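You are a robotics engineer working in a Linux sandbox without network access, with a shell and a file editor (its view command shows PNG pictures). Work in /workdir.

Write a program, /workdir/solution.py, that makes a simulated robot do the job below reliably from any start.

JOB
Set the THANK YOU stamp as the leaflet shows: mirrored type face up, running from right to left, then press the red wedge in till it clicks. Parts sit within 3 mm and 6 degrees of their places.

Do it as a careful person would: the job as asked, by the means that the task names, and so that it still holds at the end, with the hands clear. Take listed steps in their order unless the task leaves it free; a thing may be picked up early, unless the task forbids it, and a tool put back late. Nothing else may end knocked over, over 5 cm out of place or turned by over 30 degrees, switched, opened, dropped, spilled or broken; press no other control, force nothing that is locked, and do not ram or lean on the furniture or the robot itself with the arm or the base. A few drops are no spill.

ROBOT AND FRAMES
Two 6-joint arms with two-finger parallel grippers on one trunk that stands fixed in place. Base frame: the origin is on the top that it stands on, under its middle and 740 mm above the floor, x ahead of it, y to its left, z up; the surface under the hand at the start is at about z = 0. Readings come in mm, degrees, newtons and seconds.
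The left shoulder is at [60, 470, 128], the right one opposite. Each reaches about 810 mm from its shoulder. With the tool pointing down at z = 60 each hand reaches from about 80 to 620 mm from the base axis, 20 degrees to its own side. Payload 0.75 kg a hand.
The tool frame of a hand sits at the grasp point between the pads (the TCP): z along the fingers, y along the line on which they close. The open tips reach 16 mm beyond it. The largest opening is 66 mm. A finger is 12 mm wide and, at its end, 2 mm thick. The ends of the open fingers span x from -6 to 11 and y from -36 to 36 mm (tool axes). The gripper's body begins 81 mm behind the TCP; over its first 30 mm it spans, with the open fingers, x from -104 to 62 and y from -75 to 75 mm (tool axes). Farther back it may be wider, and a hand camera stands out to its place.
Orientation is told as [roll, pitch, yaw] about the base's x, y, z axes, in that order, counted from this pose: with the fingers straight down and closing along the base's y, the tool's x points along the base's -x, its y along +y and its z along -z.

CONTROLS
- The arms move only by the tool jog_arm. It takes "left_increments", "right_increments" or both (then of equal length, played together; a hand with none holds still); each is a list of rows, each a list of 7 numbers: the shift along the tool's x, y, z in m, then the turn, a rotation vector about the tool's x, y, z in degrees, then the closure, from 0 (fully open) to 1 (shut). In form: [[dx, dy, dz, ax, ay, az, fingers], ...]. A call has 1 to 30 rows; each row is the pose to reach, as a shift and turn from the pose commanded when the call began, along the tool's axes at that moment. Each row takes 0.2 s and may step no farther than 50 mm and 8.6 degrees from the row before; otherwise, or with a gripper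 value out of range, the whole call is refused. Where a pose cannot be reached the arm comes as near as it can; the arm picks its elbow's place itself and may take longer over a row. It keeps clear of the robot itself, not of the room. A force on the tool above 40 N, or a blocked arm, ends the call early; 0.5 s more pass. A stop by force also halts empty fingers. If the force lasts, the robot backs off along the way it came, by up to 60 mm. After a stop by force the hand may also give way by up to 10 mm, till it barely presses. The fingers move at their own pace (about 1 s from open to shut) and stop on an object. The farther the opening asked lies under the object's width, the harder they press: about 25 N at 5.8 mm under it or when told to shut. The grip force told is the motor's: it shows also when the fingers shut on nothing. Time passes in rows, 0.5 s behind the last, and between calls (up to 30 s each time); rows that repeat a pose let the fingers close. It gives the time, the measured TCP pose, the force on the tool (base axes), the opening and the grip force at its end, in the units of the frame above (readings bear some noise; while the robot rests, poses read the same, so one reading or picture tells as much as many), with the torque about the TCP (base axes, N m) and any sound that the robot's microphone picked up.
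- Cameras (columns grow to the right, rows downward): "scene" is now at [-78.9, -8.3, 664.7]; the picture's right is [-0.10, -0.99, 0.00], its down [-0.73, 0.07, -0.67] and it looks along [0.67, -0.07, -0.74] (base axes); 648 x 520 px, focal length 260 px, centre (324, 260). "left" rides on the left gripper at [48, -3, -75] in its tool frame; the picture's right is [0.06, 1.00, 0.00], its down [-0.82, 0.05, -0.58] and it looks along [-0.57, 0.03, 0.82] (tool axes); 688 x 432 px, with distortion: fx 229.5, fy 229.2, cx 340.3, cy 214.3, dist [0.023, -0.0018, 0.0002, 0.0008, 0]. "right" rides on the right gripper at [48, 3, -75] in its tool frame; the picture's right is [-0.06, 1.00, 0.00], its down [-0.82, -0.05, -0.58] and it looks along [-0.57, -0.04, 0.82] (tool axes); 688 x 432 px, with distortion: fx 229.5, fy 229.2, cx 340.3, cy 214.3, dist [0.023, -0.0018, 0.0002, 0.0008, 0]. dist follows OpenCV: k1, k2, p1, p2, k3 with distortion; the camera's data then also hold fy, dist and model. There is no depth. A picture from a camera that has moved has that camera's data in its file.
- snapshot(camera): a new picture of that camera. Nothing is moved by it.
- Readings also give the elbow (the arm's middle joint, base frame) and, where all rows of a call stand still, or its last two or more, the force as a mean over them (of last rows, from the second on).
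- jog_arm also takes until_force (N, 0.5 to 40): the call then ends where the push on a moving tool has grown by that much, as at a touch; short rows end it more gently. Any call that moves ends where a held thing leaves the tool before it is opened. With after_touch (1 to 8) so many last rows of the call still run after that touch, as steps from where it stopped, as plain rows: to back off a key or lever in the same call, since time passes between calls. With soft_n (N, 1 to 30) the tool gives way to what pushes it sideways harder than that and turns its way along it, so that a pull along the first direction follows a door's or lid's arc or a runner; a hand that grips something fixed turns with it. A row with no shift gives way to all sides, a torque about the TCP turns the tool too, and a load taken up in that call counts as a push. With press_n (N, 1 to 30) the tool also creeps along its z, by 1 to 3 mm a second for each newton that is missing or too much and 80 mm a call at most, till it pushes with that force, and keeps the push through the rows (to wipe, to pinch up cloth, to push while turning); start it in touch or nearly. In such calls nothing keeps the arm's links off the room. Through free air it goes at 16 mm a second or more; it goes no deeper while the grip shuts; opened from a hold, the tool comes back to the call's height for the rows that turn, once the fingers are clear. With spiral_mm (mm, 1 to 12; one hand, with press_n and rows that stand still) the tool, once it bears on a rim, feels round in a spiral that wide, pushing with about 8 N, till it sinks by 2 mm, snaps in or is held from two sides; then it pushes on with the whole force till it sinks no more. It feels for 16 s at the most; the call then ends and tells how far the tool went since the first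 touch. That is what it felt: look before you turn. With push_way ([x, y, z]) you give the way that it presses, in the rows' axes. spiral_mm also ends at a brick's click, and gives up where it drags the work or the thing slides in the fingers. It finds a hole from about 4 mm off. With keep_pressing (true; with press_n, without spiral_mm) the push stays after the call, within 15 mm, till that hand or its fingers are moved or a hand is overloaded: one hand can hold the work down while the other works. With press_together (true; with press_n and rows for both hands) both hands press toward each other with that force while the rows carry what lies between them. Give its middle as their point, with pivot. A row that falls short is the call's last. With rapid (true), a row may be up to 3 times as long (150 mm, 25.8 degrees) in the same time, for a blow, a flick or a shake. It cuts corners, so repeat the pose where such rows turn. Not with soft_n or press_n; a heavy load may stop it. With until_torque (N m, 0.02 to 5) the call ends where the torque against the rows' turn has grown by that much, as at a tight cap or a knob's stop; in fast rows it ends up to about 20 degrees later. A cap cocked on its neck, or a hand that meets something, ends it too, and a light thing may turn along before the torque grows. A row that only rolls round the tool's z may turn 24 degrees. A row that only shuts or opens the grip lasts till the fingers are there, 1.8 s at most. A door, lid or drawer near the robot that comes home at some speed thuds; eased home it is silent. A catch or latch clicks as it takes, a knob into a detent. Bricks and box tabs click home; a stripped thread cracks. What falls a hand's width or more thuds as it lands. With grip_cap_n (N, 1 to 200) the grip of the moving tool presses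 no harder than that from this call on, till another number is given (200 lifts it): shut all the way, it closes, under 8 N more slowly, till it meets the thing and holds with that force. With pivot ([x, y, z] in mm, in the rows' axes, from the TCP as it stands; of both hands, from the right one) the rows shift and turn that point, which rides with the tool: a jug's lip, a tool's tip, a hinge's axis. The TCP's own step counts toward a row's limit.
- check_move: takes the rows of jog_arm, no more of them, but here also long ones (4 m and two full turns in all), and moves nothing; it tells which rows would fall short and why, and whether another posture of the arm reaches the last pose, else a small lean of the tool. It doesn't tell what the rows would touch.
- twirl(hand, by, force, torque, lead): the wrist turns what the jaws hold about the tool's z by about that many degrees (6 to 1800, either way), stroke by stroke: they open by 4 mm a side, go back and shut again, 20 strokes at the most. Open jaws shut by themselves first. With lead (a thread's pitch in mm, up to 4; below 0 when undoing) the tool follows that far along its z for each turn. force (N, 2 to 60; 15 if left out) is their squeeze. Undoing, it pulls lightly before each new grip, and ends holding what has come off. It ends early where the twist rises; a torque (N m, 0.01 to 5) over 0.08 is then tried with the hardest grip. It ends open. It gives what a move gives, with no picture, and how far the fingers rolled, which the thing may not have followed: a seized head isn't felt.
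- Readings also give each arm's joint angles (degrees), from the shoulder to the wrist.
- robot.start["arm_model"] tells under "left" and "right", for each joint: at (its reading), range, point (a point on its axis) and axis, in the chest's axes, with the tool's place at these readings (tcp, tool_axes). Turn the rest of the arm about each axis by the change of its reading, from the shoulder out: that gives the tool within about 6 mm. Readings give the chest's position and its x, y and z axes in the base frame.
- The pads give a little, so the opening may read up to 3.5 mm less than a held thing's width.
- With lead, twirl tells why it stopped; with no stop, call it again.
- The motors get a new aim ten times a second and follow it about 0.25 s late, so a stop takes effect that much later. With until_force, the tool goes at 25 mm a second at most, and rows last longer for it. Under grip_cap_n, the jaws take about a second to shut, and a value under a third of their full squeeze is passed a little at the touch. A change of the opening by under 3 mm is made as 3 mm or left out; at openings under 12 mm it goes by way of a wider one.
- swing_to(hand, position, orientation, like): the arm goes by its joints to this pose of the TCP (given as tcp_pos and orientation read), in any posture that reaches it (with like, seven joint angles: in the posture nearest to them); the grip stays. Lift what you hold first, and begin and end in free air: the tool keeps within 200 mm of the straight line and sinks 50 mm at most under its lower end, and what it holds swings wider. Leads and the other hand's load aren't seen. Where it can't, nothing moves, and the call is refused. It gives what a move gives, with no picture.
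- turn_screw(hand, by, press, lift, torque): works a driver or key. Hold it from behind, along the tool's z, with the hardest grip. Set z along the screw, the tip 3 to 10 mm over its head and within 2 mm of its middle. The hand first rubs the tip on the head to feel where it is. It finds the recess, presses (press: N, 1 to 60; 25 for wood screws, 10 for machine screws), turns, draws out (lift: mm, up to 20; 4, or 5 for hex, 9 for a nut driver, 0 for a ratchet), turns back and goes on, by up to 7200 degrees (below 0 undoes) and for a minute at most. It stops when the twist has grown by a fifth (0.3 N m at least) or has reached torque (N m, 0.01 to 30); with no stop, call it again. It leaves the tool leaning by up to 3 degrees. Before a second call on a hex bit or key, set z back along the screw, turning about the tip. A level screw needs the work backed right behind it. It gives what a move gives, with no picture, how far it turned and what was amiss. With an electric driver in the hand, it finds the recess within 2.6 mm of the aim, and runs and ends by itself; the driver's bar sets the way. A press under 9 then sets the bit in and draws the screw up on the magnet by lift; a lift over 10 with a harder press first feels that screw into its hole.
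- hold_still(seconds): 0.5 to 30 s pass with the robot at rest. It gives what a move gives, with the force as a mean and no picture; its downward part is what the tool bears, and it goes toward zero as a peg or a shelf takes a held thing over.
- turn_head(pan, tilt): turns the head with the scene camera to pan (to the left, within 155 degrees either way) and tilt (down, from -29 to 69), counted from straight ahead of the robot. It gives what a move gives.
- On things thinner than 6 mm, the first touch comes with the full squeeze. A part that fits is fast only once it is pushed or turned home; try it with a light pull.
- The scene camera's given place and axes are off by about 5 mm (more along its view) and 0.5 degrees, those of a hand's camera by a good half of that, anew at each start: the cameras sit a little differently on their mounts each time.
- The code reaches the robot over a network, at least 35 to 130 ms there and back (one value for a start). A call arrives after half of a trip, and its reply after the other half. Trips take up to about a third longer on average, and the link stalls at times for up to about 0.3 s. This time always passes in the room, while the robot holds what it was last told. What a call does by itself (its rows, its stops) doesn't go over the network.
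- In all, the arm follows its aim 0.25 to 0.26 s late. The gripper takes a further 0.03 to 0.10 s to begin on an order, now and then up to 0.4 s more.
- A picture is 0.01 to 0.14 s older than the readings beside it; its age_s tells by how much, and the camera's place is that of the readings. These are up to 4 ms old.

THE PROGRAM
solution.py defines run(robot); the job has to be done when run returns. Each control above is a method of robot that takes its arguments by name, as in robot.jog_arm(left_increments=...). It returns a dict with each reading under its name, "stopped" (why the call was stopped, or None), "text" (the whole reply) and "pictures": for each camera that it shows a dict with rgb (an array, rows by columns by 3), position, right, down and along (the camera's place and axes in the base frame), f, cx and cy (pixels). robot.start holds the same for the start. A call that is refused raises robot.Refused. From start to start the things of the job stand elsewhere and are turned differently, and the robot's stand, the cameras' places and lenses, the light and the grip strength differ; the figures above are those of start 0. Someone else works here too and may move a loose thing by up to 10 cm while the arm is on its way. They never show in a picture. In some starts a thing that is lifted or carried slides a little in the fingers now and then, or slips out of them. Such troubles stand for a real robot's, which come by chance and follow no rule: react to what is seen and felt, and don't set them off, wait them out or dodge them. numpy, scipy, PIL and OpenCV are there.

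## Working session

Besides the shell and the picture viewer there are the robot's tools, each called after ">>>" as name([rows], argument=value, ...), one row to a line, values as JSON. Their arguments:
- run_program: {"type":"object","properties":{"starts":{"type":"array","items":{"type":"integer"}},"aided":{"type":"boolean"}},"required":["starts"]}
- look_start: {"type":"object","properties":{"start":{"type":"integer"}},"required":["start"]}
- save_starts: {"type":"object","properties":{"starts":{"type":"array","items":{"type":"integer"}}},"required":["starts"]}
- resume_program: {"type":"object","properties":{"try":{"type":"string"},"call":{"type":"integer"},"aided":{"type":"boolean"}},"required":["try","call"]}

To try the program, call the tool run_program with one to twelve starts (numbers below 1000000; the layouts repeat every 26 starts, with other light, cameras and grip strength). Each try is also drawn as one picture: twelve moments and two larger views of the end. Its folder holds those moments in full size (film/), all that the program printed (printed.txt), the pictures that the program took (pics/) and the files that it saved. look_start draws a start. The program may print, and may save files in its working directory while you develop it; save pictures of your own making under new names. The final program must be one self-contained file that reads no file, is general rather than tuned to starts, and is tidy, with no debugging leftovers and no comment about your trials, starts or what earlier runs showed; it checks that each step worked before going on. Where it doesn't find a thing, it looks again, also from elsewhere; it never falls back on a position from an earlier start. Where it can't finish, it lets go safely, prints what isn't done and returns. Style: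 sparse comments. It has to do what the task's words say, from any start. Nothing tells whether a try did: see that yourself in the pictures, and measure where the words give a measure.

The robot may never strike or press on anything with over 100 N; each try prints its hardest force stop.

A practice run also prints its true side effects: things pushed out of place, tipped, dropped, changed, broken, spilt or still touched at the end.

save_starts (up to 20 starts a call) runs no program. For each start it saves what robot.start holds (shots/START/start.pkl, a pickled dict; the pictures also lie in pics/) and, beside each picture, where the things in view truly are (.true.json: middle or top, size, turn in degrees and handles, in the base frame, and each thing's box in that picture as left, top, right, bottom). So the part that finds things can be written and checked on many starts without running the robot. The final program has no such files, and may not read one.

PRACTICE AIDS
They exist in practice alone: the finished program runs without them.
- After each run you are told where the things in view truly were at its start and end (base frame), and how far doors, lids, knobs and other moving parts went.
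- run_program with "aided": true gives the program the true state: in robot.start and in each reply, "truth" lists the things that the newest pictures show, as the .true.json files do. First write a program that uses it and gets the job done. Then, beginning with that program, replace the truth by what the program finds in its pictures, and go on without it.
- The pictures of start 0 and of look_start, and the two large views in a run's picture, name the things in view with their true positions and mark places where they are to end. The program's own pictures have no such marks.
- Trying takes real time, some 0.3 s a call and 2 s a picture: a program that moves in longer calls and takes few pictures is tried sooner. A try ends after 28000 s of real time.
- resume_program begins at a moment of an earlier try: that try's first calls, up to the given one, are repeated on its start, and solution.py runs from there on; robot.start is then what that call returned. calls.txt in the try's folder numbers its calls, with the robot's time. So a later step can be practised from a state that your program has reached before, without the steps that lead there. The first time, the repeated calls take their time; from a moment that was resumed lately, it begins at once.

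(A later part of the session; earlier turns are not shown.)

```bash
cd /workdir && cat src/d_board.py src/e_kin.py src/f_shape.py
```

```text
# The type board; its frame, on the table under the holder's middle, is the frame of the job

BOARD_TOP, RAIL_TOP, CHANNEL_FLOOR, CHANNEL_END = 8.0, 30.0, 20.0, 92.0
BOARD_X, BOARD_Y = (-80, 110), (-300, 300)
HERE = np.eye(4)
RAILS = [(HERE, box((12.5 * s, 23.1 * s), (-101, 101), (8, RAIL_TOP))) for s in (-1, 1)]
ENDS = [(HERE, box((-13, 13), (CHANNEL_END * s, 101 * s), (8, RAIL_TOP))) for s in (-1, 1)]
HOLDER = RAILS + ENDS
RIMS = [(HERE, box(x, np.array(y) * s, (8, 12))) for s in (-1, 1) for x, y in (
    ((-75, -71), (130, 295)), ((101, 105), (130, 295)), ((-75, 105), (130, 134)), ((-75, 105), (291, 295)))]
BRACKETS = [(HERE, box((13 * s, 31 * s), (89 * t, 109 * t), (8, 16))) for s in (-1, 1) for t in (-1, 1)]
SLAB = (HERE, box(BOARD_X, BOARD_Y, (0, BOARD_TOP)))
TABLE = (HERE, box((-2000, 2000), (-2000, 2000), (-100, 0)))
FIXTURES = [SLAB, (HERE, box((-13, 13), (-93, 93), (8, CHANNEL_FLOOR)))] + HOLDER + RIMS + BRACKETS


def board_model():
    E = [frame((-79.7, 109.7), BOARD_Y, 7.05, DARK, 9, 0.5),
         frame((-9, 9), (94.2, 99.1), 29.8, RED, 3), frame((-9, 9), (79.9, 89), CHANNEL_FLOOR, RED, 3, 1, (0, 1, 3))]
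    for s in (-1, 1):
        E += [frame((-75, 105), (130.2 * s, 295.35 * s), 11.8, WOOD, 8),
              frame((-71, 101), (134.2 * s, 291.35 * s), 11.8, WOOD, 8, hole=True),
              frame((13.4 * s, 23.15 * s), (-101.1, 101.1), RAIL_TOP, WOOD, 4, 1, (0, 1, 2)),
              frame((13.4 * s, 23.15 * s), (-90, 90), RAIL_TOP, WOOD, 6, 0.5, (3,)),
              frame((-11, 11), (92.05 * s, 101.1 * s), 29.8, WOOD, 3.5, 1, (0, 2))]
    return np.vstack(E)


BOARD_EDGES = board_model()


def board_edges(view, T, blocks=()):
    E, eye = BOARD_EDGES, apply(inv(T), view.cam[:3, 3])
    near_side = (E[:, 2] < BOARD_TOP) & (((eye - E[:, :3]) * E[:, 6:9]).sum(1) < 0)
    return E[~near_side & ~hidden(E[:, :3], eye, [*HOLDER, *RIMS, *blocks])]


def over_board(P):
    return (P[..., 0] > BOARD_X[0]) & (P[..., 0] < BOARD_X[1]) & (np.abs(P[..., 1]) < BOARD_Y[1])


def ground_height(p):
    return max([0.0] + [hi[2] for _, (lo, hi) in FIXTURES[:4] if np.all((p[:2] > lo[:2]) & (p[:2] < hi[:2]))])


def match_plane(view, plane_at, turns, reach, size, patches, pitch=4.0):
    """Best match of a pattern of rectangles (x0, x1, y0, y1, shade) on the planes plane_at(turn)."""
    def grid(limits):
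        return np.meshgrid(*[np.arange(a, b, pitch) + pitch / 2 for a, b in limits], indexing="ij")

    def detail(grey):
        grey = np.log(grey + 25)
        return grey - cv2.blur(grey, (21, 21))
    x, y = grid(size)
    pattern = np.ones(x.shape, np.float32)
    for x0, x1, y0, y1, shade in patches:
        pattern[(x > x0) & (x < x1) & (y > y0) & (y < y1)] = shade
    pattern = detail(200 * cv2.GaussianBlur(pattern, (0, 0), 1))
    grey = cv2.GaussianBlur(view.img.mean(2), (0, 0), 1)
    x, y = grid([(a - r, b + r) for (a, b), r in zip(size, reach)])
    best = (-1, None)
    for turn in turns:
        T = plane_at(turn)
        flat = detail(view.at(view.pixels(apply(T, np.stack([x, y, 0 * x], -1))), grey))
        _, score, _, (j, i) = cv2.minMaxLoc(cv2.matchTemplate(flat, pattern, cv2.TM_CCOEFF_NORMED))
        if score > best[0]:
            best = score, T @ pose(p=(i * pitch - reach[0], j * pitch - reach[1], 0))
    return best


def find_board(view):
    """The board's pose in the frame of the view's camera pose, or None."""
    patches = [(*BOARD_X, *BOARD_Y, 0.25), (-23, 23, -101, 101, 0.55)]
    score, T = match_plane(view, lambda a: pose(rot(EZ * rad(a)), (280, 0, BOARD_TOP)), range(-45, 46, 3),
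                           (240, 240), ((-104, 136), (-324, 324)), patches)
    if score < 0.35:
        return None
    fit = Fit([view], board_edges, shifted(T, -BOARD_TOP * EZ), spread([7, 7, 5], [0.6, 0.6, 1.5]), 12)
    return fit.T if fit.quality > 0.3 else None


def find_leaflet(view):
    """The frame under the middle of the leaflet's foot, x pointing away from the robot, or None."""
    patches = [(275, 293, -59, 194, 0.55), (207, 225, 126, 197, 0.3), (188, 225, -200, 121, 0.7),
               (101, 136, -200, 200, 0.7), (31, 67, -32, 114, 0.35), (27, 62, -193, -47, 0.35),
               (13, 50, 122, 174, 0.65)]
    slope = pose(rot(EY * rad(-60)))

    def best(places):
        score, T = match_plane(view, lambda p: pose(rot(EZ * rad(p[1])), (p[0], 0, 0)) @ slope, places,
                               (4, 300), ((4, 298), (-208, 208)), patches)
        return score, T @ inv(slope)
    score, T = best([(x, a) for x in range(80, 380, 15) for a in range(-40, 41, 8)])
    a = math.atan2(T[1, 0], T[0, 0])
    x = T[0, 3] + T[1, 3] * math.tan(a)
    score, T = best([(x + dx, math.degrees(a) + da) for dx in range(-20, 21, 4) for da in range(-6, 7)])
    return shifted(T, -T[2, 3] * EZ) if score > 0.35 else None


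def leaflet_solids(foot):
    sheet = foot @ pose(turn_y(rad(-60))), box((-2, 299), (-212, 212), (-14, 0))
    return [sheet, (foot, box((0, 200), (-212, 212), (0, 6))), (foot, box((110, 200), (-212, 212), (0, 190)))]


# The arms: nominal kinematics, and the errors of the readings as learnt from pictures of the board

SIDES = ("left", "right")
JOINT_RANGE = rad([[-170, -100, 32, -150, 8, -170], [170, 66, 172, 150, 120, 170]])
JOINT_EASE = rad([[10, 15, 45, 40, 20, 12], [10, 15, 15, 40, 12, 12]])
UPPER_ARM, FOREARM, HAND = np.array([59.55, 0, 300]), 300.0, 199.7
MAST = [(HERE, box((-60, 24), (-24, 24), (0, 400)))]
STANDS = [(pose(turn_z(a), (x, y, 0)), box((-r, r), (-0.42 * r, 0.42 * r), (0, height)))
          for x, y, r, height in ((0, 0, 56, 12), (0, 0, 44, 50), (60, 470, 100, 22), (60, -470, 100, 22),
                                  (60, 470, 62, 150), (60, -470, 62, 150)) for a in np.arange(4) * np.pi / 4]


class Chain:
    def __init__(self, side):
        self.sign = -1 if side == "left" else 1
        self.shoulder = np.array([60.0, -470.0 * self.sign, 128.0])

    def links(self, q):
        """The tool's pose, the elbow and the wrist."""
        R = turn_z(self.sign * q[0]) @ turn_y(q[1])
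        elbow = self.shoulder + R @ UPPER_ARM
        R = R @ turn_y(q[2])
        wrist = elbow + FOREARM * R[:, 2]
        R = R @ turn_z(self.sign * q[3]) @ turn_y(q[4]) @ turn_z(self.sign * q[5])
        return pose(R, wrist + HAND * R[:, 2]), elbow, wrist

    def forward(self, q):
        return self.links(q)[0]

    def inverse(self, T):
        w = T[:3, 3] - HAND * T[:3, 2] - self.shoulder
        r, upper = math.hypot(w[0], w[1]), norm(UPPER_ARM)
        c = (r * r + w[2] ** 2 - upper ** 2 - FOREARM ** 2) / (2 * upper * FOREARM)
        bend, crook = math.acos(min(1, max(-1, c))), math.atan2(UPPER_ARM[0], UPPER_ARM[2])
        swing = math.atan2(w[1], w[0])
        lift = math.atan2(r, w[2]) - math.atan2(FOREARM * math.sin(bend), upper + FOREARM * math.cos(bend))
        M = (turn_z(swing) @ turn_y(lift + bend)).T @ T[:3, :3]
        return np.array([self.sign * swing, lift - crook, bend + crook, self.sign * math.atan2(M[1, 2], M[0, 2]),
                         math.acos(min(1, max(-1, M[2, 2]))), self.sign * math.atan2(M[2, 1], -M[2, 0])])

    @staticmethod
    def strain(q):
        room = (q - JOINT_RANGE) * [[1], [-1]] / JOINT_EASE
        return 4 * float((np.maximum(0, 1 - room) ** 2).sum()) if room.min() > 0 else np.inf

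    def friction(self, q):
        """The middle and the half width of the band in which the joints rest, counted from their command."""
        r = norm((self.forward(q)[:3, 3] - self.shoulder)[:2]) / 500
        return rad([0, 1.1 * r, 0.46, 0, 0.05, 0]), rad([0.13, 0.8 * r, 0.48, 0.2, 0.25, 0.2])


class Calibration:
    """Kalman filter over the board's place and, for each arm, its joint offsets, base and tool."""

    def __init__(self):
        arm = np.r_[rad([0.7, 1, 1, 3, 3, 3]), 2, 2, 2.5, rad([0.3, 0.4, 0.1]), 0.7, 0.5, 1, rad([0.15] * 3)]
        self.x = np.zeros(3 + 2 * len(arm))
        self.P = np.diag(np.r_[0, 0, 0, arm, arm] ** 2)
        self.chains = {side: Chain(side) for side in SIDES}
        self.place_board(HERE)

    def place_board(self, board):
        self.board0 = pose(turn_z(math.atan2(board[1, 0], board[0, 0])), [*board[:2, 3], 0])
        self.x[:3] = self.P[:3] = self.P[:, :3] = 0
        self.P[:3, :3] = np.diag([10, 10, rad(0.8)]) ** 2
        self.frames = {side: self.parts(side, self.x) for side in SIDES}

    def parts(self, side, x):
        own = x[3:21] if side == "left" else x[21:]
        shoulder = pose(p=self.chains[side].shoulder)
        base = inv(self.board(x)) @ shoulder @ screw(own[6:12]) @ inv(shoulder)
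        return base, own[:6], screw(own[12:])

    def board(self, x=None):
        x = self.x if x is None else x
        return self.board0 @ pose(turn_z(x[2]), (x[0], x[1], 0))

    def tool(self, side, q, x=None):
        base, offsets, end = self.frames[side] if x is None else self.parts(side, x)
        return base @ self.chains[side].forward(q + offsets) @ end

    def joints(self, side, T):
        base, offsets, end = self.frames[side]
        return self.chains[side].inverse(inv(base) @ T @ inv(end)) - offsets

    def board_may_have_moved(self, shift):
        self.P[:3, :3] += np.diag([shift, shift, shift / 250]) ** 2

    def correct(self, side, q, view, mount, blocks):
        """Fit the board in a hand's picture, learn from it and set the view's camera pose."""
        tool = self.tool(side, q)
        view.cam = tool @ mount
        steps = np.eye(len(self.x)) * 1e-4
        J = np.array([gap(tool @ inv(self.tool(side, q, self.x + d)), HERE) for d in steps]).T / 1e-4
        noise = twists_in(inv(tool), spread(0.2, 0.07))
        B = np.linalg.cholesky(J @ self.P @ J.T + noise @ noise.T)
        loose = np.sqrt(np.trace((twists_in(tool, B)[:3]) @ twists_in(tool, B)[:3].T))
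        fit = Fit([view], lambda v, T: board_edges(v, T, blocks), HERE, B, min(45, 8 * loose) * (loose > 1.2))
        if fit.mass < 25 or fit.quality < 0.3:
            return False
        gain = self.P @ np.linalg.solve(B, J).T
        self.x = self.x + gain @ fit.z
        self.P = self.P - gain @ (np.eye(6) - np.linalg.inv(np.eye(6) + 0.3 * fit.info)) @ gain.T
        self.frames = {side: self.parts(side, self.x) for side in SIDES}
        view.cam = inv(fit.T) @ view.cam
        return True


# The parts: x across the row, y toward the letter's top, z out of the type face

ROW = ("T", "H", "A", "N", "K", "heart", "Y", "O", "U", "wedge")
WIDTHS = dict(T=15, H=20, A=18, N=19, K=17, heart=22, Y=16, O=21, U=19, wedge=14, E=14, L=13)
ARC = np.linspace(0, 2 * np.pi, 49)
STROKES = dict(
    T=[[(-1, 1), (1, 1)], [(0, 1), (0, -1)]],
    H=[[(-1, -1), (-1, 1)], [(1, -1), (1, 1)], [(-1, 0), (1, 0)]],
    A=[[(-1, -1), (0, 1), (1, -1)], [(-0.65, -0.33), (0.65, -0.33)]],
    N=[[(-1, 1), (-1, -1), (1, 1), (1, -1)]],
    K=[[(1, -1), (1, 1)], [(1, -0.24), (-1, 1)], [(0.3, 0.18), (-1, -1)]],
    Y=[[(-1, 1), (0, 0), (1, 1)], [(0, 0), (0, -1)]],
    O=[np.c_[np.cos(ARC), np.sin(ARC)]],
    U=[[(1, 1), *np.c_[np.cos(ARC[:25]), -0.22 - 0.78 * np.sin(ARC[:25])], (-1, 1)]],
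    E=[[(-1, 1), (1, 1), (1, -1), (-1, -1)], [(1, 0), (-0.5, 0)]],
    L=[[(1, 1), (1, -1), (-1, -1)]])
INK_SCALE, INK_HALF = 10, 250
WOOD_TOP, PLATE_TOP, INK_LEVEL = 9.0, 10.8, 11.5
TAPER = (6.5, 3.0, 1.0)


def draw_ink(name):
    ink = np.zeros((2 * INK_HALF + 1,) * 2, np.uint8)
    if name == "heart":
        y = 2.5 + 13 * np.cos(ARC) - 5 * np.cos(2 * ARC) - 2 * np.cos(3 * ARC) - np.cos(4 * ARC)
        curve = 0.6 * np.c_[16 * np.sin(ARC) ** 3, y]
        return cv2.fillPoly(ink, [np.rint(curve * INK_SCALE + INK_HALF).astype(np.int32)], 1)
    for line in STROKES[name]:
        curve = np.array(line) * [WIDTHS[name] / 2 - 2.8, 8.4]
        cv2.polylines(ink, [np.rint(curve * INK_SCALE + INK_HALF).astype(np.int32)], False, 1, round(2.7 * INK_SCALE))
    return ink


class Shape:
    def __init__(self, name):
        self.name, self.typed = name, name != "wedge"
        self.half = np.array([WIDTHS[name], 24, 25 if self.typed else 21]) / 2
        self.twofold = name in ("H", "N", "O", "wedge")
        x, y, z = self.half
        self.box = box((-x, x), (-y, y), (-z, PLATE_TOP + 0.3 if self.typed else z))
        rise, dx, dy = TAPER
        rings = ([(x - 0.3, y - 0.3, -z), (x, y, WOOD_TOP), (x, y, PLATE_TOP)] if self.typed
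                 else [(x - dx, y - dy, -z), (x, y, rise - z), (x, y, z)])
        self.corners = np.array([(a * s, b * t, c) for a, b, c in rings for s, t in ((-1, -1), (1, -1), (1, 1), (-1, 1))])
        faces = [(3, 2, 1, 0), *[(k + i, k + (i + 1) % 4, k + 4 + (i + 1) % 4, k + 4 + i) for k in (0, 4) for i in range(4)],
                 (8, 9, 10, 11)]
        loops = self.corners[np.array(faces)]
        self.middles = loops.mean(1)
        self.normals = np.cross(loops[:, 2] - loops[:, 0], loops[:, 3] - loops[:, 1])
        self.areas = norm(self.normals, axis=1) / 2
        self.normals /= 2 * self.areas[:, None]
        self.pale = (np.arange(10) >= 5) & self.typed
        shares = [(0.14 + 0.18 * i, 0.14 + 0.18 * j) for i in range(5) for j in range(5)]
        self.dots = np.array([[(1 - u) * (1 - v), u * (1 - v), u * v, (1 - u) * v] for u, v in shares]) @ loops
        owner = {(f[i - 1], f[i]): n for n, f in enumerate(faces) for i in range(4)}
        body, between = [], []
        for (a, b), n in owner.items():
            if a < b:
                body.append(edge(self.corners[a], self.corners[b], EZ, ANY, 2.5))
                between += [sorted((n, owner[b, a]))] * len(body[-1])
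        self.body, self.between = np.vstack(body), np.array(between)
        self.body[:, 6:9] = -self.body[:, :3] / norm(self.body[:, :3], axis=1, keepdims=True)
        if self.typed:
            ink = draw_ink(name)
            self.letter = self.trace(ink)
            self.ink = cv2.GaussianBlur(ink.astype(np.float32), (0, 0), 0.7 * INK_SCALE)
            u, v = np.meshgrid(np.arange(1 - x, x - 0.9), np.arange(1 - y, y - 0.9))
            self.face = np.c_[u.ravel(), v.ravel(), np.full(u.size, INK_LEVEL)]

    @staticmethod
    def trace(ink):
        out = []
        for c in cv2.findContours(ink, cv2.RETR_LIST, cv2.CHAIN_APPROX_NONE)[0]:
            c = (c[:, 0] - INK_HALF) / INK_SCALE
            t = (np.roll(c, -4, 0) - np.roll(c, 4, 0))[::18]
            t /= norm(t, axis=1, keepdims=True)
            zero = np.zeros(len(t))
            dark = np.tile(DARK, (len(t), 1)) / 3 ** 0.5
            out.append(np.c_[c[::18], zero, t, zero, t[:, 1], -t[:, 0], zero, dark, zero + 1])
        return np.vstack(out)

    def shade(self, P):
        return -self.ink[tuple(np.rint(P[:, 1::-1].T * INK_SCALE + INK_HALF).astype(int))]

    def facing(self, view, T):
        eye = apply(inv(T), view.cam[:3, 3])
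        return ((eye - self.middles) * self.normals).sum(1) / norm(eye)

    def edges(self, view, T, others=()):
        """The edges that the view should show, each with the colour step against what lies behind it."""
        eye, facing = view.cam[:3, 3], self.facing(view, T)
        shown, pale = (facing > 0.02)[self.between], self.pale[self.between]
        outline = shown.sum(1) == 1
        E = self.body.copy()
        P = apply(T, E[:, :3])
        on_board = over_board(P + (P - eye) * (BOARD_TOP - P[:, 2:]) / np.minimum((P - eye)[:, 2:], -1e-3))
        tints = [(1.15, 0.3, -1.6), (0.7, 0.68, 0.2)] if self.typed else [(0.45, -0.65, -0.6), (0.86, -0.4, -0.3)]
        E[outline, 9:12] = np.array(tints)[on_board[outline].astype(int)]
        if self.typed:
            rim, seam = outline & pale.all(1), (pale.sum(1) == 1) & shown[:, 0]
            E[rim, 9:12] = 3 ** -0.5
            E[seam, 6:12] = [0, 0, -1, 1.0, 0.25, -1.5]
            L = self.letter.copy()
            near_side = ((apply(inv(T), eye) - L[:, :3]) * L[:, 6:9]).sum(1) < 0
            L[:, 2] = np.where(near_side, PLATE_TOP, self.half[2] - 0.3)
            E = np.vstack([E[np.where(pale.any(1), seam | rim & on_board, outline)], L if facing[-1] > 0.25 else L[:0]])
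        else:
            crease = (self.normals[self.between].prod(1).sum(1) < 0.95) & (facing > 0.15)[self.between].all(1)
            E[crease, 12] = 0.5
            E = E[outline | crease]
        return E[~hidden(apply(T, E[:, :3]), eye, [*others, *HOLDER])]

    def colour(self, view, T, others=()):
        """The area of the body that shows in its own colour, and the area that should."""
        facing = self.facing(view, T)
        shown = (facing > 0.15) & ~self.pale
        if not shown.any():
            return np.zeros(2)
        P = apply(T, self.dots[shown].reshape(-1, 3))
        uv = view.pixels(P)
        area = np.repeat((facing * self.areas)[shown] / 25, 25) * view.sees(uv)
        area *= ~hidden(P, view.cam[:3, 3], [*others, *HOLDER, SLAB])
        return np.array([area @ view.coloured(uv, self.typed), area.sum()])

    def likeness(self, view, T, others=()):
        """How well the type face matches the picture; None where the picture doesn't show that face."""
        if not self.typed or self.facing(view, T)[-1] < 0.3:
            return None
        P = apply(T, self.face)
        uv = view.pixels(P)
        shown = view.sees(uv) & ~hidden(P, view.cam[:3, 3], [*others, *HOLDER, SLAB])
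        if shown.mean() < 0.6:
            return None
        seen, model = view.at(uv[shown], view.tone), self.shade(self.face[shown])
        wooden = view.coloured(uv[shown], True).mean()
        return float(np.mean((seen - seen.mean()) * model) / (model.std() * math.hypot(seen.std(), GRAIN)) - 0.4 * wooden)


SHAPES = {name: Shape(name) for name in WIDTHS}
```

```bash
cd /workdir && cat src/g_find.py src/h_arm.py
```

```text
# Finding the parts

STANCES = [np.eye(3), turn_y(-np.pi / 2), rot(EX * np.pi / 2), turn_y(np.pi), turn_y(np.pi / 2), rot(-EX * np.pi / 2)]
SLANTS = [turn_z(rad(a)) @ turn_y(rad(tilt)) for tilt, step in ((27, 45), (58, 30), (90, 15)) for a in range(0, 360, step)]
PITCH, SPAN, SLACK = 1.25, 13, 12


def square(n):
    u, v = np.meshgrid(*[np.arange(-n, n + 1) * PITCH] * 2)
    return np.stack([u, v, 0 * u], -1)


def letter_templates():
    keys, patterns, masks = [], [], []
    for shape in SHAPES.values():
        for a in range(0, (180 if shape.twofold else 360) * shape.typed, 15):
            P = square(SPAN).reshape(-1, 3) @ turn_z(rad(a))
            mask = np.all(np.abs(P) < shape.half - 0.5, 1)
            pattern = (shape.shade(P) - shape.shade(P)[mask].mean()) * mask
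            keys.append((shape, turn_z(rad(a))))
            patterns.append(pattern / norm(pattern))
            masks.append(mask)
    return keys, np.array(patterns, np.float32).T, np.array(masks, np.float32).T


TEMPLATES, PATTERNS, MASKS = letter_templates()


class Part:
    """A shape fitted to some views, starting from a guess of its pose."""

    def __init__(self, shape, views, guess, B, others, search=0, flat=False):
        self.shape, self.name, self.views, self.others, self.flat = shape, shape.name, views, others, flat
        fit = Fit(views, lambda v, T: shape.edges(v, T, others), guess, B, search)
        self.T, self.quality, self.mass = fit.T, fit.quality, fit.mass
        matches = [m for m in (shape.likeness(v, self.T, others) for v in views) if m is not None]
        self.match = max(matches, default=None)
        coloured, area = sum(shape.colour(v, self.T, others) for v in views)
        self.colour = (coloured + 80) / (area + 80)
        self.score = self.quality + self.colour + (self.match or 0)

    @property
    def solid(self):
        return self.T, self.shape.box

    @property
    def place(self):
        return self.T[:3, 3]

    def overlap(self):
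        return -Solids([TABLE, *FIXTURES, *self.others]).distance(apply(self.T, self.shape.dots.reshape(-1, 3))).min()

    def sure(self):
        if self.match is None:
            return self.quality > 0.4 and self.mass > 12 and self.colour > 0.85 and self.overlap() < 3.5
        return self.match > 0.7 and self.score > 2.1 and self.overlap() < 3.5

    def again(self, views, shift=2, degrees=4, search=0):
        return Part(self.shape, views, self.T, spread(shift, degrees), self.others, search)

    def on_ground(self, views, search=0):
        """The same part refitted flat on the ground, on the side that is lowest now."""
        k = np.argmax(np.abs(self.T[2, :3]))
        R = rot(np.cross(self.T[:3, k] * np.sign(self.T[2, k]), EZ)) @ self.T[:3, :3]
        guess = put_on_ray(self.views[-1], self.shape, R, self.place)
        B = upright_spread(guess, [2, 2, 0.1], [0.1, 0.1, 3])
        return Part(self.shape, views, guess, B, self.others, search, flat=True)

    def settled(self):
        """The flat pose, where that explains the views about as well."""
        if np.abs(self.T[2, :3]).max() < math.cos(rad(15)):
            return self
        flat = self.on_ground(self.views)
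        good = norm(flat.place - self.place) < 7 and flat.overlap() < 1.5 and flat.score > self.score - 0.12
        return flat if good else self


def upright_spread(T, shift, degrees):
    return twists_in(pose(T[:3, :3]), spread(shift, degrees))


def put_on_ray(view, shape, R, through):
    """The pose in which the shape, turned by R, rests on the ground with its middle on the ray through a point."""
    eye, p = view.cam[:3, 3], through
    for _ in range(2):
        z = ground_height(p) - (shape.corners @ R[2]).min()
        p = eye + (through - eye) * (z - eye[2]) / (through[2] - eye[2])
    return pose(R, p)


def letter_guesses(view, seed, slants, others):
    out = []
    toward = (view.cam[:3, 3] - seed) / norm(view.cam[:3, 3] - seed)
    count = MASKS.sum(0)
    for R in (R for R in slants if R[:, 2] @ toward > 0.3):
        uv = view.pixels(apply(pose(R, seed + R[:, 2] * INK_LEVEL), square(SPAN + SLACK)))
        flat = view.at(uv, view.tone)
        wooden = cv2.blur(np.float32(view.coloured(uv, True)), (13, 13))[SPAN:-SPAN, SPAN:-SPAN].reshape(-1, 1)
        windows = np.lib.stride_tricks.sliding_window_view(flat - flat.mean(), (2 * SPAN + 1,) * 2)
        windows = windows.reshape(-1, len(PATTERNS))
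        score = windows @ PATTERNS / np.sqrt(windows ** 2 @ MASKS - (windows @ MASKS) ** 2 / count + GRAIN ** 2 * count)
        score -= 0.8 * wooden
        for k in np.argsort(-score.max(0))[:4]:
            shape, turn = TEMPLATES[k]
            T = put_on_ray(view, shape, R @ turn, seed + R @ square(SLACK).reshape(-1, 3)[score[:, k].argmax()])
            coloured, area = shape.colour(view, T, others)
            out.append((score[:, k].max() - 0.4 * (area - coloured) / (area + 150), shape, T))
    return [g[1:] for g in sorted(out, key=lambda g: -g[0])[:8] if g[0] > 0.4]


def read_letter(view, seed, others):
    """The block near the seed whose type face the view shows, or None."""
    found = []
    for slants in ([np.eye(3)], SLANTS):
        for shape, T in letter_guesses(view, seed, slants, others):
            found.append(Part(shape, [view], T, upright_spread(T, [2.5, 2.5, 4], 8), others, 10).again([view]).settled())
        found = [p for p in found if p.match and p.sure()]
        best = max(found, key=lambda p: p.score + p.mass / 80, default=None)
        if best and best.match > 0.85 and best.quality > 0.5:
            break
    return best


def colour_blob(view, seed, wooden, others):
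    """The middle of the wooden or else red patch at the seed, and its area."""
    ray = seed - view.cam[:3, 3]
    grid = square(16)[..., :2] @ np.linalg.svd(ray[None])[2][1:]
    area = 0
    for _ in range(3):
        uv = view.pixels(seed + grid)
        hit = cv2.morphologyEx(np.uint8(view.coloured(uv, wooden)), cv2.MORPH_OPEN, np.ones((5, 5), np.uint8))
        P = seed + grid[(hit > 0) & view.sees(uv) & (norm(grid, axis=2) < 18)]
        P = P[~hidden(P + 0.2 * (P - view.cam[:3, 3]), view.cam[:3, 3], others)]
        area = len(P) * PITCH ** 2
        seed = P.mean(0) if area else seed
    return seed, area


def match_outline(shapes, views, seed, others):
    """The part that best explains the outline at the seed in the views, or None."""
    middle, area = colour_blob(views[-1], seed, shapes[0].typed, others)
    if area < 150:
        return None
    found = []
    for shape, k, a in itertools.product(shapes, (0, 1, 2, 3), range(0, 360, 20)):
        T = put_on_ray(views[-1], shape, turn_z(rad(a)) @ STANCES[k], middle)
        if all(shape.facing(v, T)[-1] < 0.4 for v in views) or not shape.typed:
            found.append(Part(shape, views, T, upright_spread(T, [2, 2, 1], [3, 3, 8]), others))
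    found = sorted(found, key=lambda p: -p.quality - p.colour)[:8]
    found = [p.again(views, 2.5, 10, 10).again(views).settled() for p in found]
    return max((p for p in found if p.sure()), key=lambda p: p.quality + p.colour, default=None)


class Overview:
    """A picture laid flat in the board's frame, and what stands out in it."""
    STEP = 2.5
    GRID = np.stack([*np.meshgrid(np.arange(-260, 290, STEP), np.arange(-500, 500, STEP), indexing="ij"),
                     np.full((220, 400), 16.0)], -1)

    def __init__(self, view, board, screens, first=None):
        self.view = view
        uv = view.pixels(self.GRID)
        self.img = np.dstack([np.log(view.at(uv).mean(2) + 25), 1.2 * view.at(uv, view.hue)])
        odd = np.minimum(*[norm(self.img - median_filter(self.img, size), axis=2) for size in ((41, 1, 1), (1, 41, 1))])
        holder = self.covered([(HERE, box((-36, 36), (-114, 114), (0, 32)))], 2)
        change = self.img - (first or self).img
        odd[holder] = 0.6 * norm(change - np.median(change[holder], 0), axis=2)[holder]
        self.odd = np.clip(median_filter(odd, 3) / 0.07 - 0.9, 0, 1)
        where = apply(board, self.GRID)
        self.open = view.sees(uv) & ~self.covered(screens, 2) & (where[..., 0] > -10) & (np.abs(where[..., 1]) < 500)

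    def covered(self, solids, grow):
        mask = np.zeros(self.GRID.shape[:2], np.uint8)
        eye = self.view.cam[:3, 3]
        for T, corners in solids:
            P = apply(T, list(itertools.product(*corners.T))) - eye
            cells = ((eye + P * (16 - eye[2]) / P[:, 2:] - self.GRID[0, 0]) / self.STEP)[:, 1::-1]
            cv2.fillConvexPoly(mask, cv2.convexHull(np.rint(cells).astype(np.int32)), 1)
        return cv2.dilate(mask, np.ones((2 * grow + 1,) * 2, np.uint8)) > 0

    def shows(self, part):
        inside = self.covered([part.solid], 0)
        return (self.odd[inside] * self.open[inside]).sum() > 0.15 * self.open[inside].sum() - 2

    def seeds(self, known, least):
        """The places of the things that stand out and aren't known yet, strongest first."""
        odd = self.odd * (self.open & ~self.covered(known, 2))
        mass = cv2.GaussianBlur(odd, (0, 0), 3.2)
        peaks = np.argwhere((mass == maximum_filter(mass, 11)) & (mass > least))
        peaks = sorted(peaks, key=lambda c: -mass[tuple(c)])
        return [put_on_ray(self.view, SHAPES["N"], np.eye(3), self.GRID[tuple(c)])[:3, 3] for c in peaks]


# Moving an arm; poses are the tool's true poses in the board's frame

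OPEN = 66.0
FINGER = np.array([(x, y, TIP[2] - d, 0.6 + 0.04 * d) for d in (0, 3, 6, 9, 12, 16, 20, 26, 34, 42, 50, 58, 66, 75, 84)
                   for x in np.linspace(max(-0.36 * d, -25), min(9.5 + 0.25 * d, 26.5), 3 + d // 20)
                   for y in (0.095 * d - 0.5, min(1.3 + 0.42 * d, 25.5))])
BODY = np.array([(x, y, -81, 5) for x in np.linspace(-104, 62, 10) for y in np.linspace(-75, 75, 9)]
                + [(x, y, -66, 5) for x in (38, 50, 62) for y in (-20, 0, 20)]
                + [(x, y, -135, 8) for x in (-108, -30, 62) for y in (-75, 0, 75)])


class Mishap(Exception):
    """A step that went wrong; the job takes stock and goes on from there."""


def facing(azimuth, lean=0):
    """The tool pointing down with its camera toward the azimuth, and lowered on that side by lean (degrees)."""
    return turn_z(rad(azimuth)) @ turn_y(rad(lean)) @ np.diag([1.0, -1.0, -1.0])


def tip_at(R, p):
    return pose(R, p - R @ TIP)


def backed(T, distance):
    return shifted(T, -distance * T[:3, 2])


def raised(T, height):
    return shifted(T, EZ * max(0, height - apply(T, TIP)[2]))


def eased(length):
    steps = np.r_[0.6, np.ones(max(0, math.ceil(length - 1.4))), 0.6, 0.2]
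    return np.cumsum(steps) / steps.sum()


def line(A, B, step=25):
    g = gap(B, A)
    return [pose(rot(g[3:] * t) @ A[:3, :3], A[:3, 3] + g[:3] * t)
            for t in eased(max(norm(g[:3]) / step, norm(g[3:]) / rad(6)))]


class Arm:
    def __init__(self, robot, side, calibration):
        self.robot, self.side, self.calibration = robot, side, calibration
        self.chain = calibration.chains[side]
        self.bias, self.opening, self.load, self.mount = np.zeros(6), OPEN, None, None
        self.parked = self.synced = self.calibrated = False
        self.read(robot.start)

    def read(self, reply):
        self.q = self.chain.inverse(read_pose(reply, self.side))
        self.width = reply[self.side + "_gripper_width"]
        self.reply = reply

    def tool(self):
        return self.calibration.tool(self.side, self.q)

    def joints(self, T):
        return self.calibration.joints(self.side, T)

    def strain(self, T):
        return self.chain.strain(self.joints(T))

    def clearance(self, T, opening, room, load=None):
        """The room to spare round the arm at this pose, beyond what each of its parts needs."""
        finger = FINGER + [0, opening / 2, 0, 0]
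        near = np.vstack([finger, finger * [1, -1, 1, 1]] + ([] if load is None else [np.c_[load, np.full(len(load), 3)]]))
        base, offsets, _ = self.calibration.frames[self.side]
        _, elbow, wrist = self.chain.links(self.joints(T) + offsets)
        forearm = apply(base, wrist + np.outer([0, 0.2, 0.4], elbow - wrist))
        return min(min((room.distance(apply(T, P[:, :3])) - P[:, 3]).min() for P in (near, BODY)),
                   room.distance(forearm, 70).min() - 52)

    def arc(self, A, B):
        a, b = self.joints(A), self.joints(B)
        coarse = [self.calibration.tool(self.side, a + (b - a) * t) for t in np.linspace(0, 1, 7)]
        steps = np.array([gap(*pair) for pair in zip(coarse, coarse[1:])])
        out = []
        for t in eased(6 * max(norm(steps[:, :3], axis=1).max() / 38, norm(steps[:, 3:], axis=1).max() / rad(7.4))):
            T = self.calibration.tool(self.side, a + (b - a) * t)
            out.append(shifted(T, EZ * (apply(A, TIP) * (1 - t) + apply(B, TIP) * t - apply(T, TIP))[2]))
        return out

    def route(self, goal, room, opening):
        """A free way that rises, crosses and comes down on the goal."""
        here = self.tool()
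        load = None if self.load is None else apply(self.load[1], self.load[0].corners)
        free = np.array([-10, -170 * self.chain.sign, 0])
        for height in (66, 95, 150):
            a, b = raised(here, height), raised(shifted(goal, 8 * EZ), height)
            mid = free + EZ * max(a[2, 3], b[2, 3])
            for vias in ([], [pose(b[:3, :3], a[:3, 3])], [pose(a[:3, :3], b[:3, 3])], [pose(a[:3, :3], mid)],
                         [pose(b[:3, :3], mid)], [pose(a[:3, :3], mid), pose(b[:3, :3], mid)]):
                stops = [a, *vias, b]
                if any(self.strain(T) == np.inf for T in stops[1:]):
                    continue
                way = [T for pair in zip(stops, stops[1:]) for T in self.arc(*pair)]
                if all(self.clearance(T, opening, room, load) > 0 for T in way[1:]):
                    return line(here, a) * bool(a[2, 3] > here[2, 3] + 1) + way + line(b, goal)
        raise Mishap("no free way")

    def follow(self, poses, opening=None, **options):
        """Go through the poses, leading each joint by its friction."""
        self.parked = False
        last, way, aims = self.q, np.zeros(6), []
        for T in poses:
            q = self.joints(T)
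            moves = np.abs(q - last) > rad(0.02)
            way, last = np.where(moves, np.sign(q - last), way), np.where(moves, q, last)
            middle, band = self.chain.friction(q)
            aims.append(self.chain.forward(q - middle + way * band - self.bias))
        self.send(aims, opening, **options)
        return self.q - q

    def send(self, aims, opening=None, **options):
        self.opening = self.opening if opening is None else opening
        while aims:
            rows, last, back = [], self.aim, inv(self.aim)
            before = np.zeros(6)
            while aims and len(rows) < 30 and norm(before[3:]) < rad(150):
                row = gap(back @ aims[0], HERE)
                if norm((row - before)[:3]) > 49 or norm((row - before)[3:]) > rad(8.5):
                    g = gap(aims[0], last) / 2
                    aims = [pose(rot(g[3:]) @ last[:3, :3], last[:3, 3] + g[:3]), *aims]
                    continue
                rows.append([*(row[:3] / 1000).tolist(), *np.degrees(row[3:]).tolist(), 1 - self.opening / OPEN])
                before, last, aims = row, aims[0], aims[1:]
            self.read(self.robot.jog_arm(**{self.side + "_increments": rows}, **options))
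            self.aim = last
            if self.reply["stopped"] or options:
                self.synced = False
                self.aim = self.chain.forward(self.q - self.chain.friction(self.q)[0] - self.bias)
            if self.reply["stopped"] and not options:
                raise Mishap(self.reply["stopped"])

    def travel(self, goal, room, opening=None):
        opening = self.opening if opening is None else opening
        error = self.follow(self.route(goal, room, max(opening, self.width) if self.load is None else self.width), opening)
        self.learn(error, goal)

    def learn(self, error, goal):
        if norm(self.miss(goal)) > 15:
            raise Mishap("the arm fell short")
        self.bias = self.bias + 0.6 * error

    def miss(self, goal):
        return apply(self.tool(), TIP) - apply(goal, TIP)

    def go(self, goal, step=25):
        self.follow(line(self.tool(), goal, step))

    def lower(self, goal, within):
        """Come down on the goal in free air, and do it again while it is missed sideways."""
        way = line(self.tool(), goal, 14)
        for _ in range(4):
            self.learn(self.follow(way), goal)
            if norm(self.miss(goal)[:2]) < within:
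                break
            way = [shifted(goal, h * EZ) for h in (6, 7, 4, 1, 0)]

    def grip(self, opening):
        self.send([self.aim], opening)

    def swing(self, T):
        """Go by the joints to a pose in the base frame; afterwards the commanded pose is known."""
        angles = Rotation.from_matrix(T[:3, :3] @ DOWN).as_euler("xyz", degrees=True)
        like = np.insert(np.degrees(self.chain.inverse(T)), 2, 0)
        self.read(self.robot.swing_to(hand=self.side, position=T[:3, 3].tolist(), orientation=angles.tolist(),
                                      like=like.tolist()))
        self.aim, self.synced = T, True

    def park(self, room):
        if not self.parked:
            T = parking(self.side)
            self.follow(self.route(self.calibration.tool(self.side, self.chain.inverse(T)), room, OPEN)[:-3], OPEN)
            if not self.synced:
                self.swing(T)
                self.bias = np.zeros(6)
            self.parked = True


def read_pose(reply, side):
    R = Rotation.from_euler("xyz", reply[side + "_orientation"], degrees=True).as_matrix() @ DOWN
    return pose(R, reply[side + "_tcp_pos"])


def parking(side):
    s = 1 if side == "left" else -1
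    return pose(turn_z(rad(-25 * s)) @ DOWN, (230, 380 * s, 240))
```

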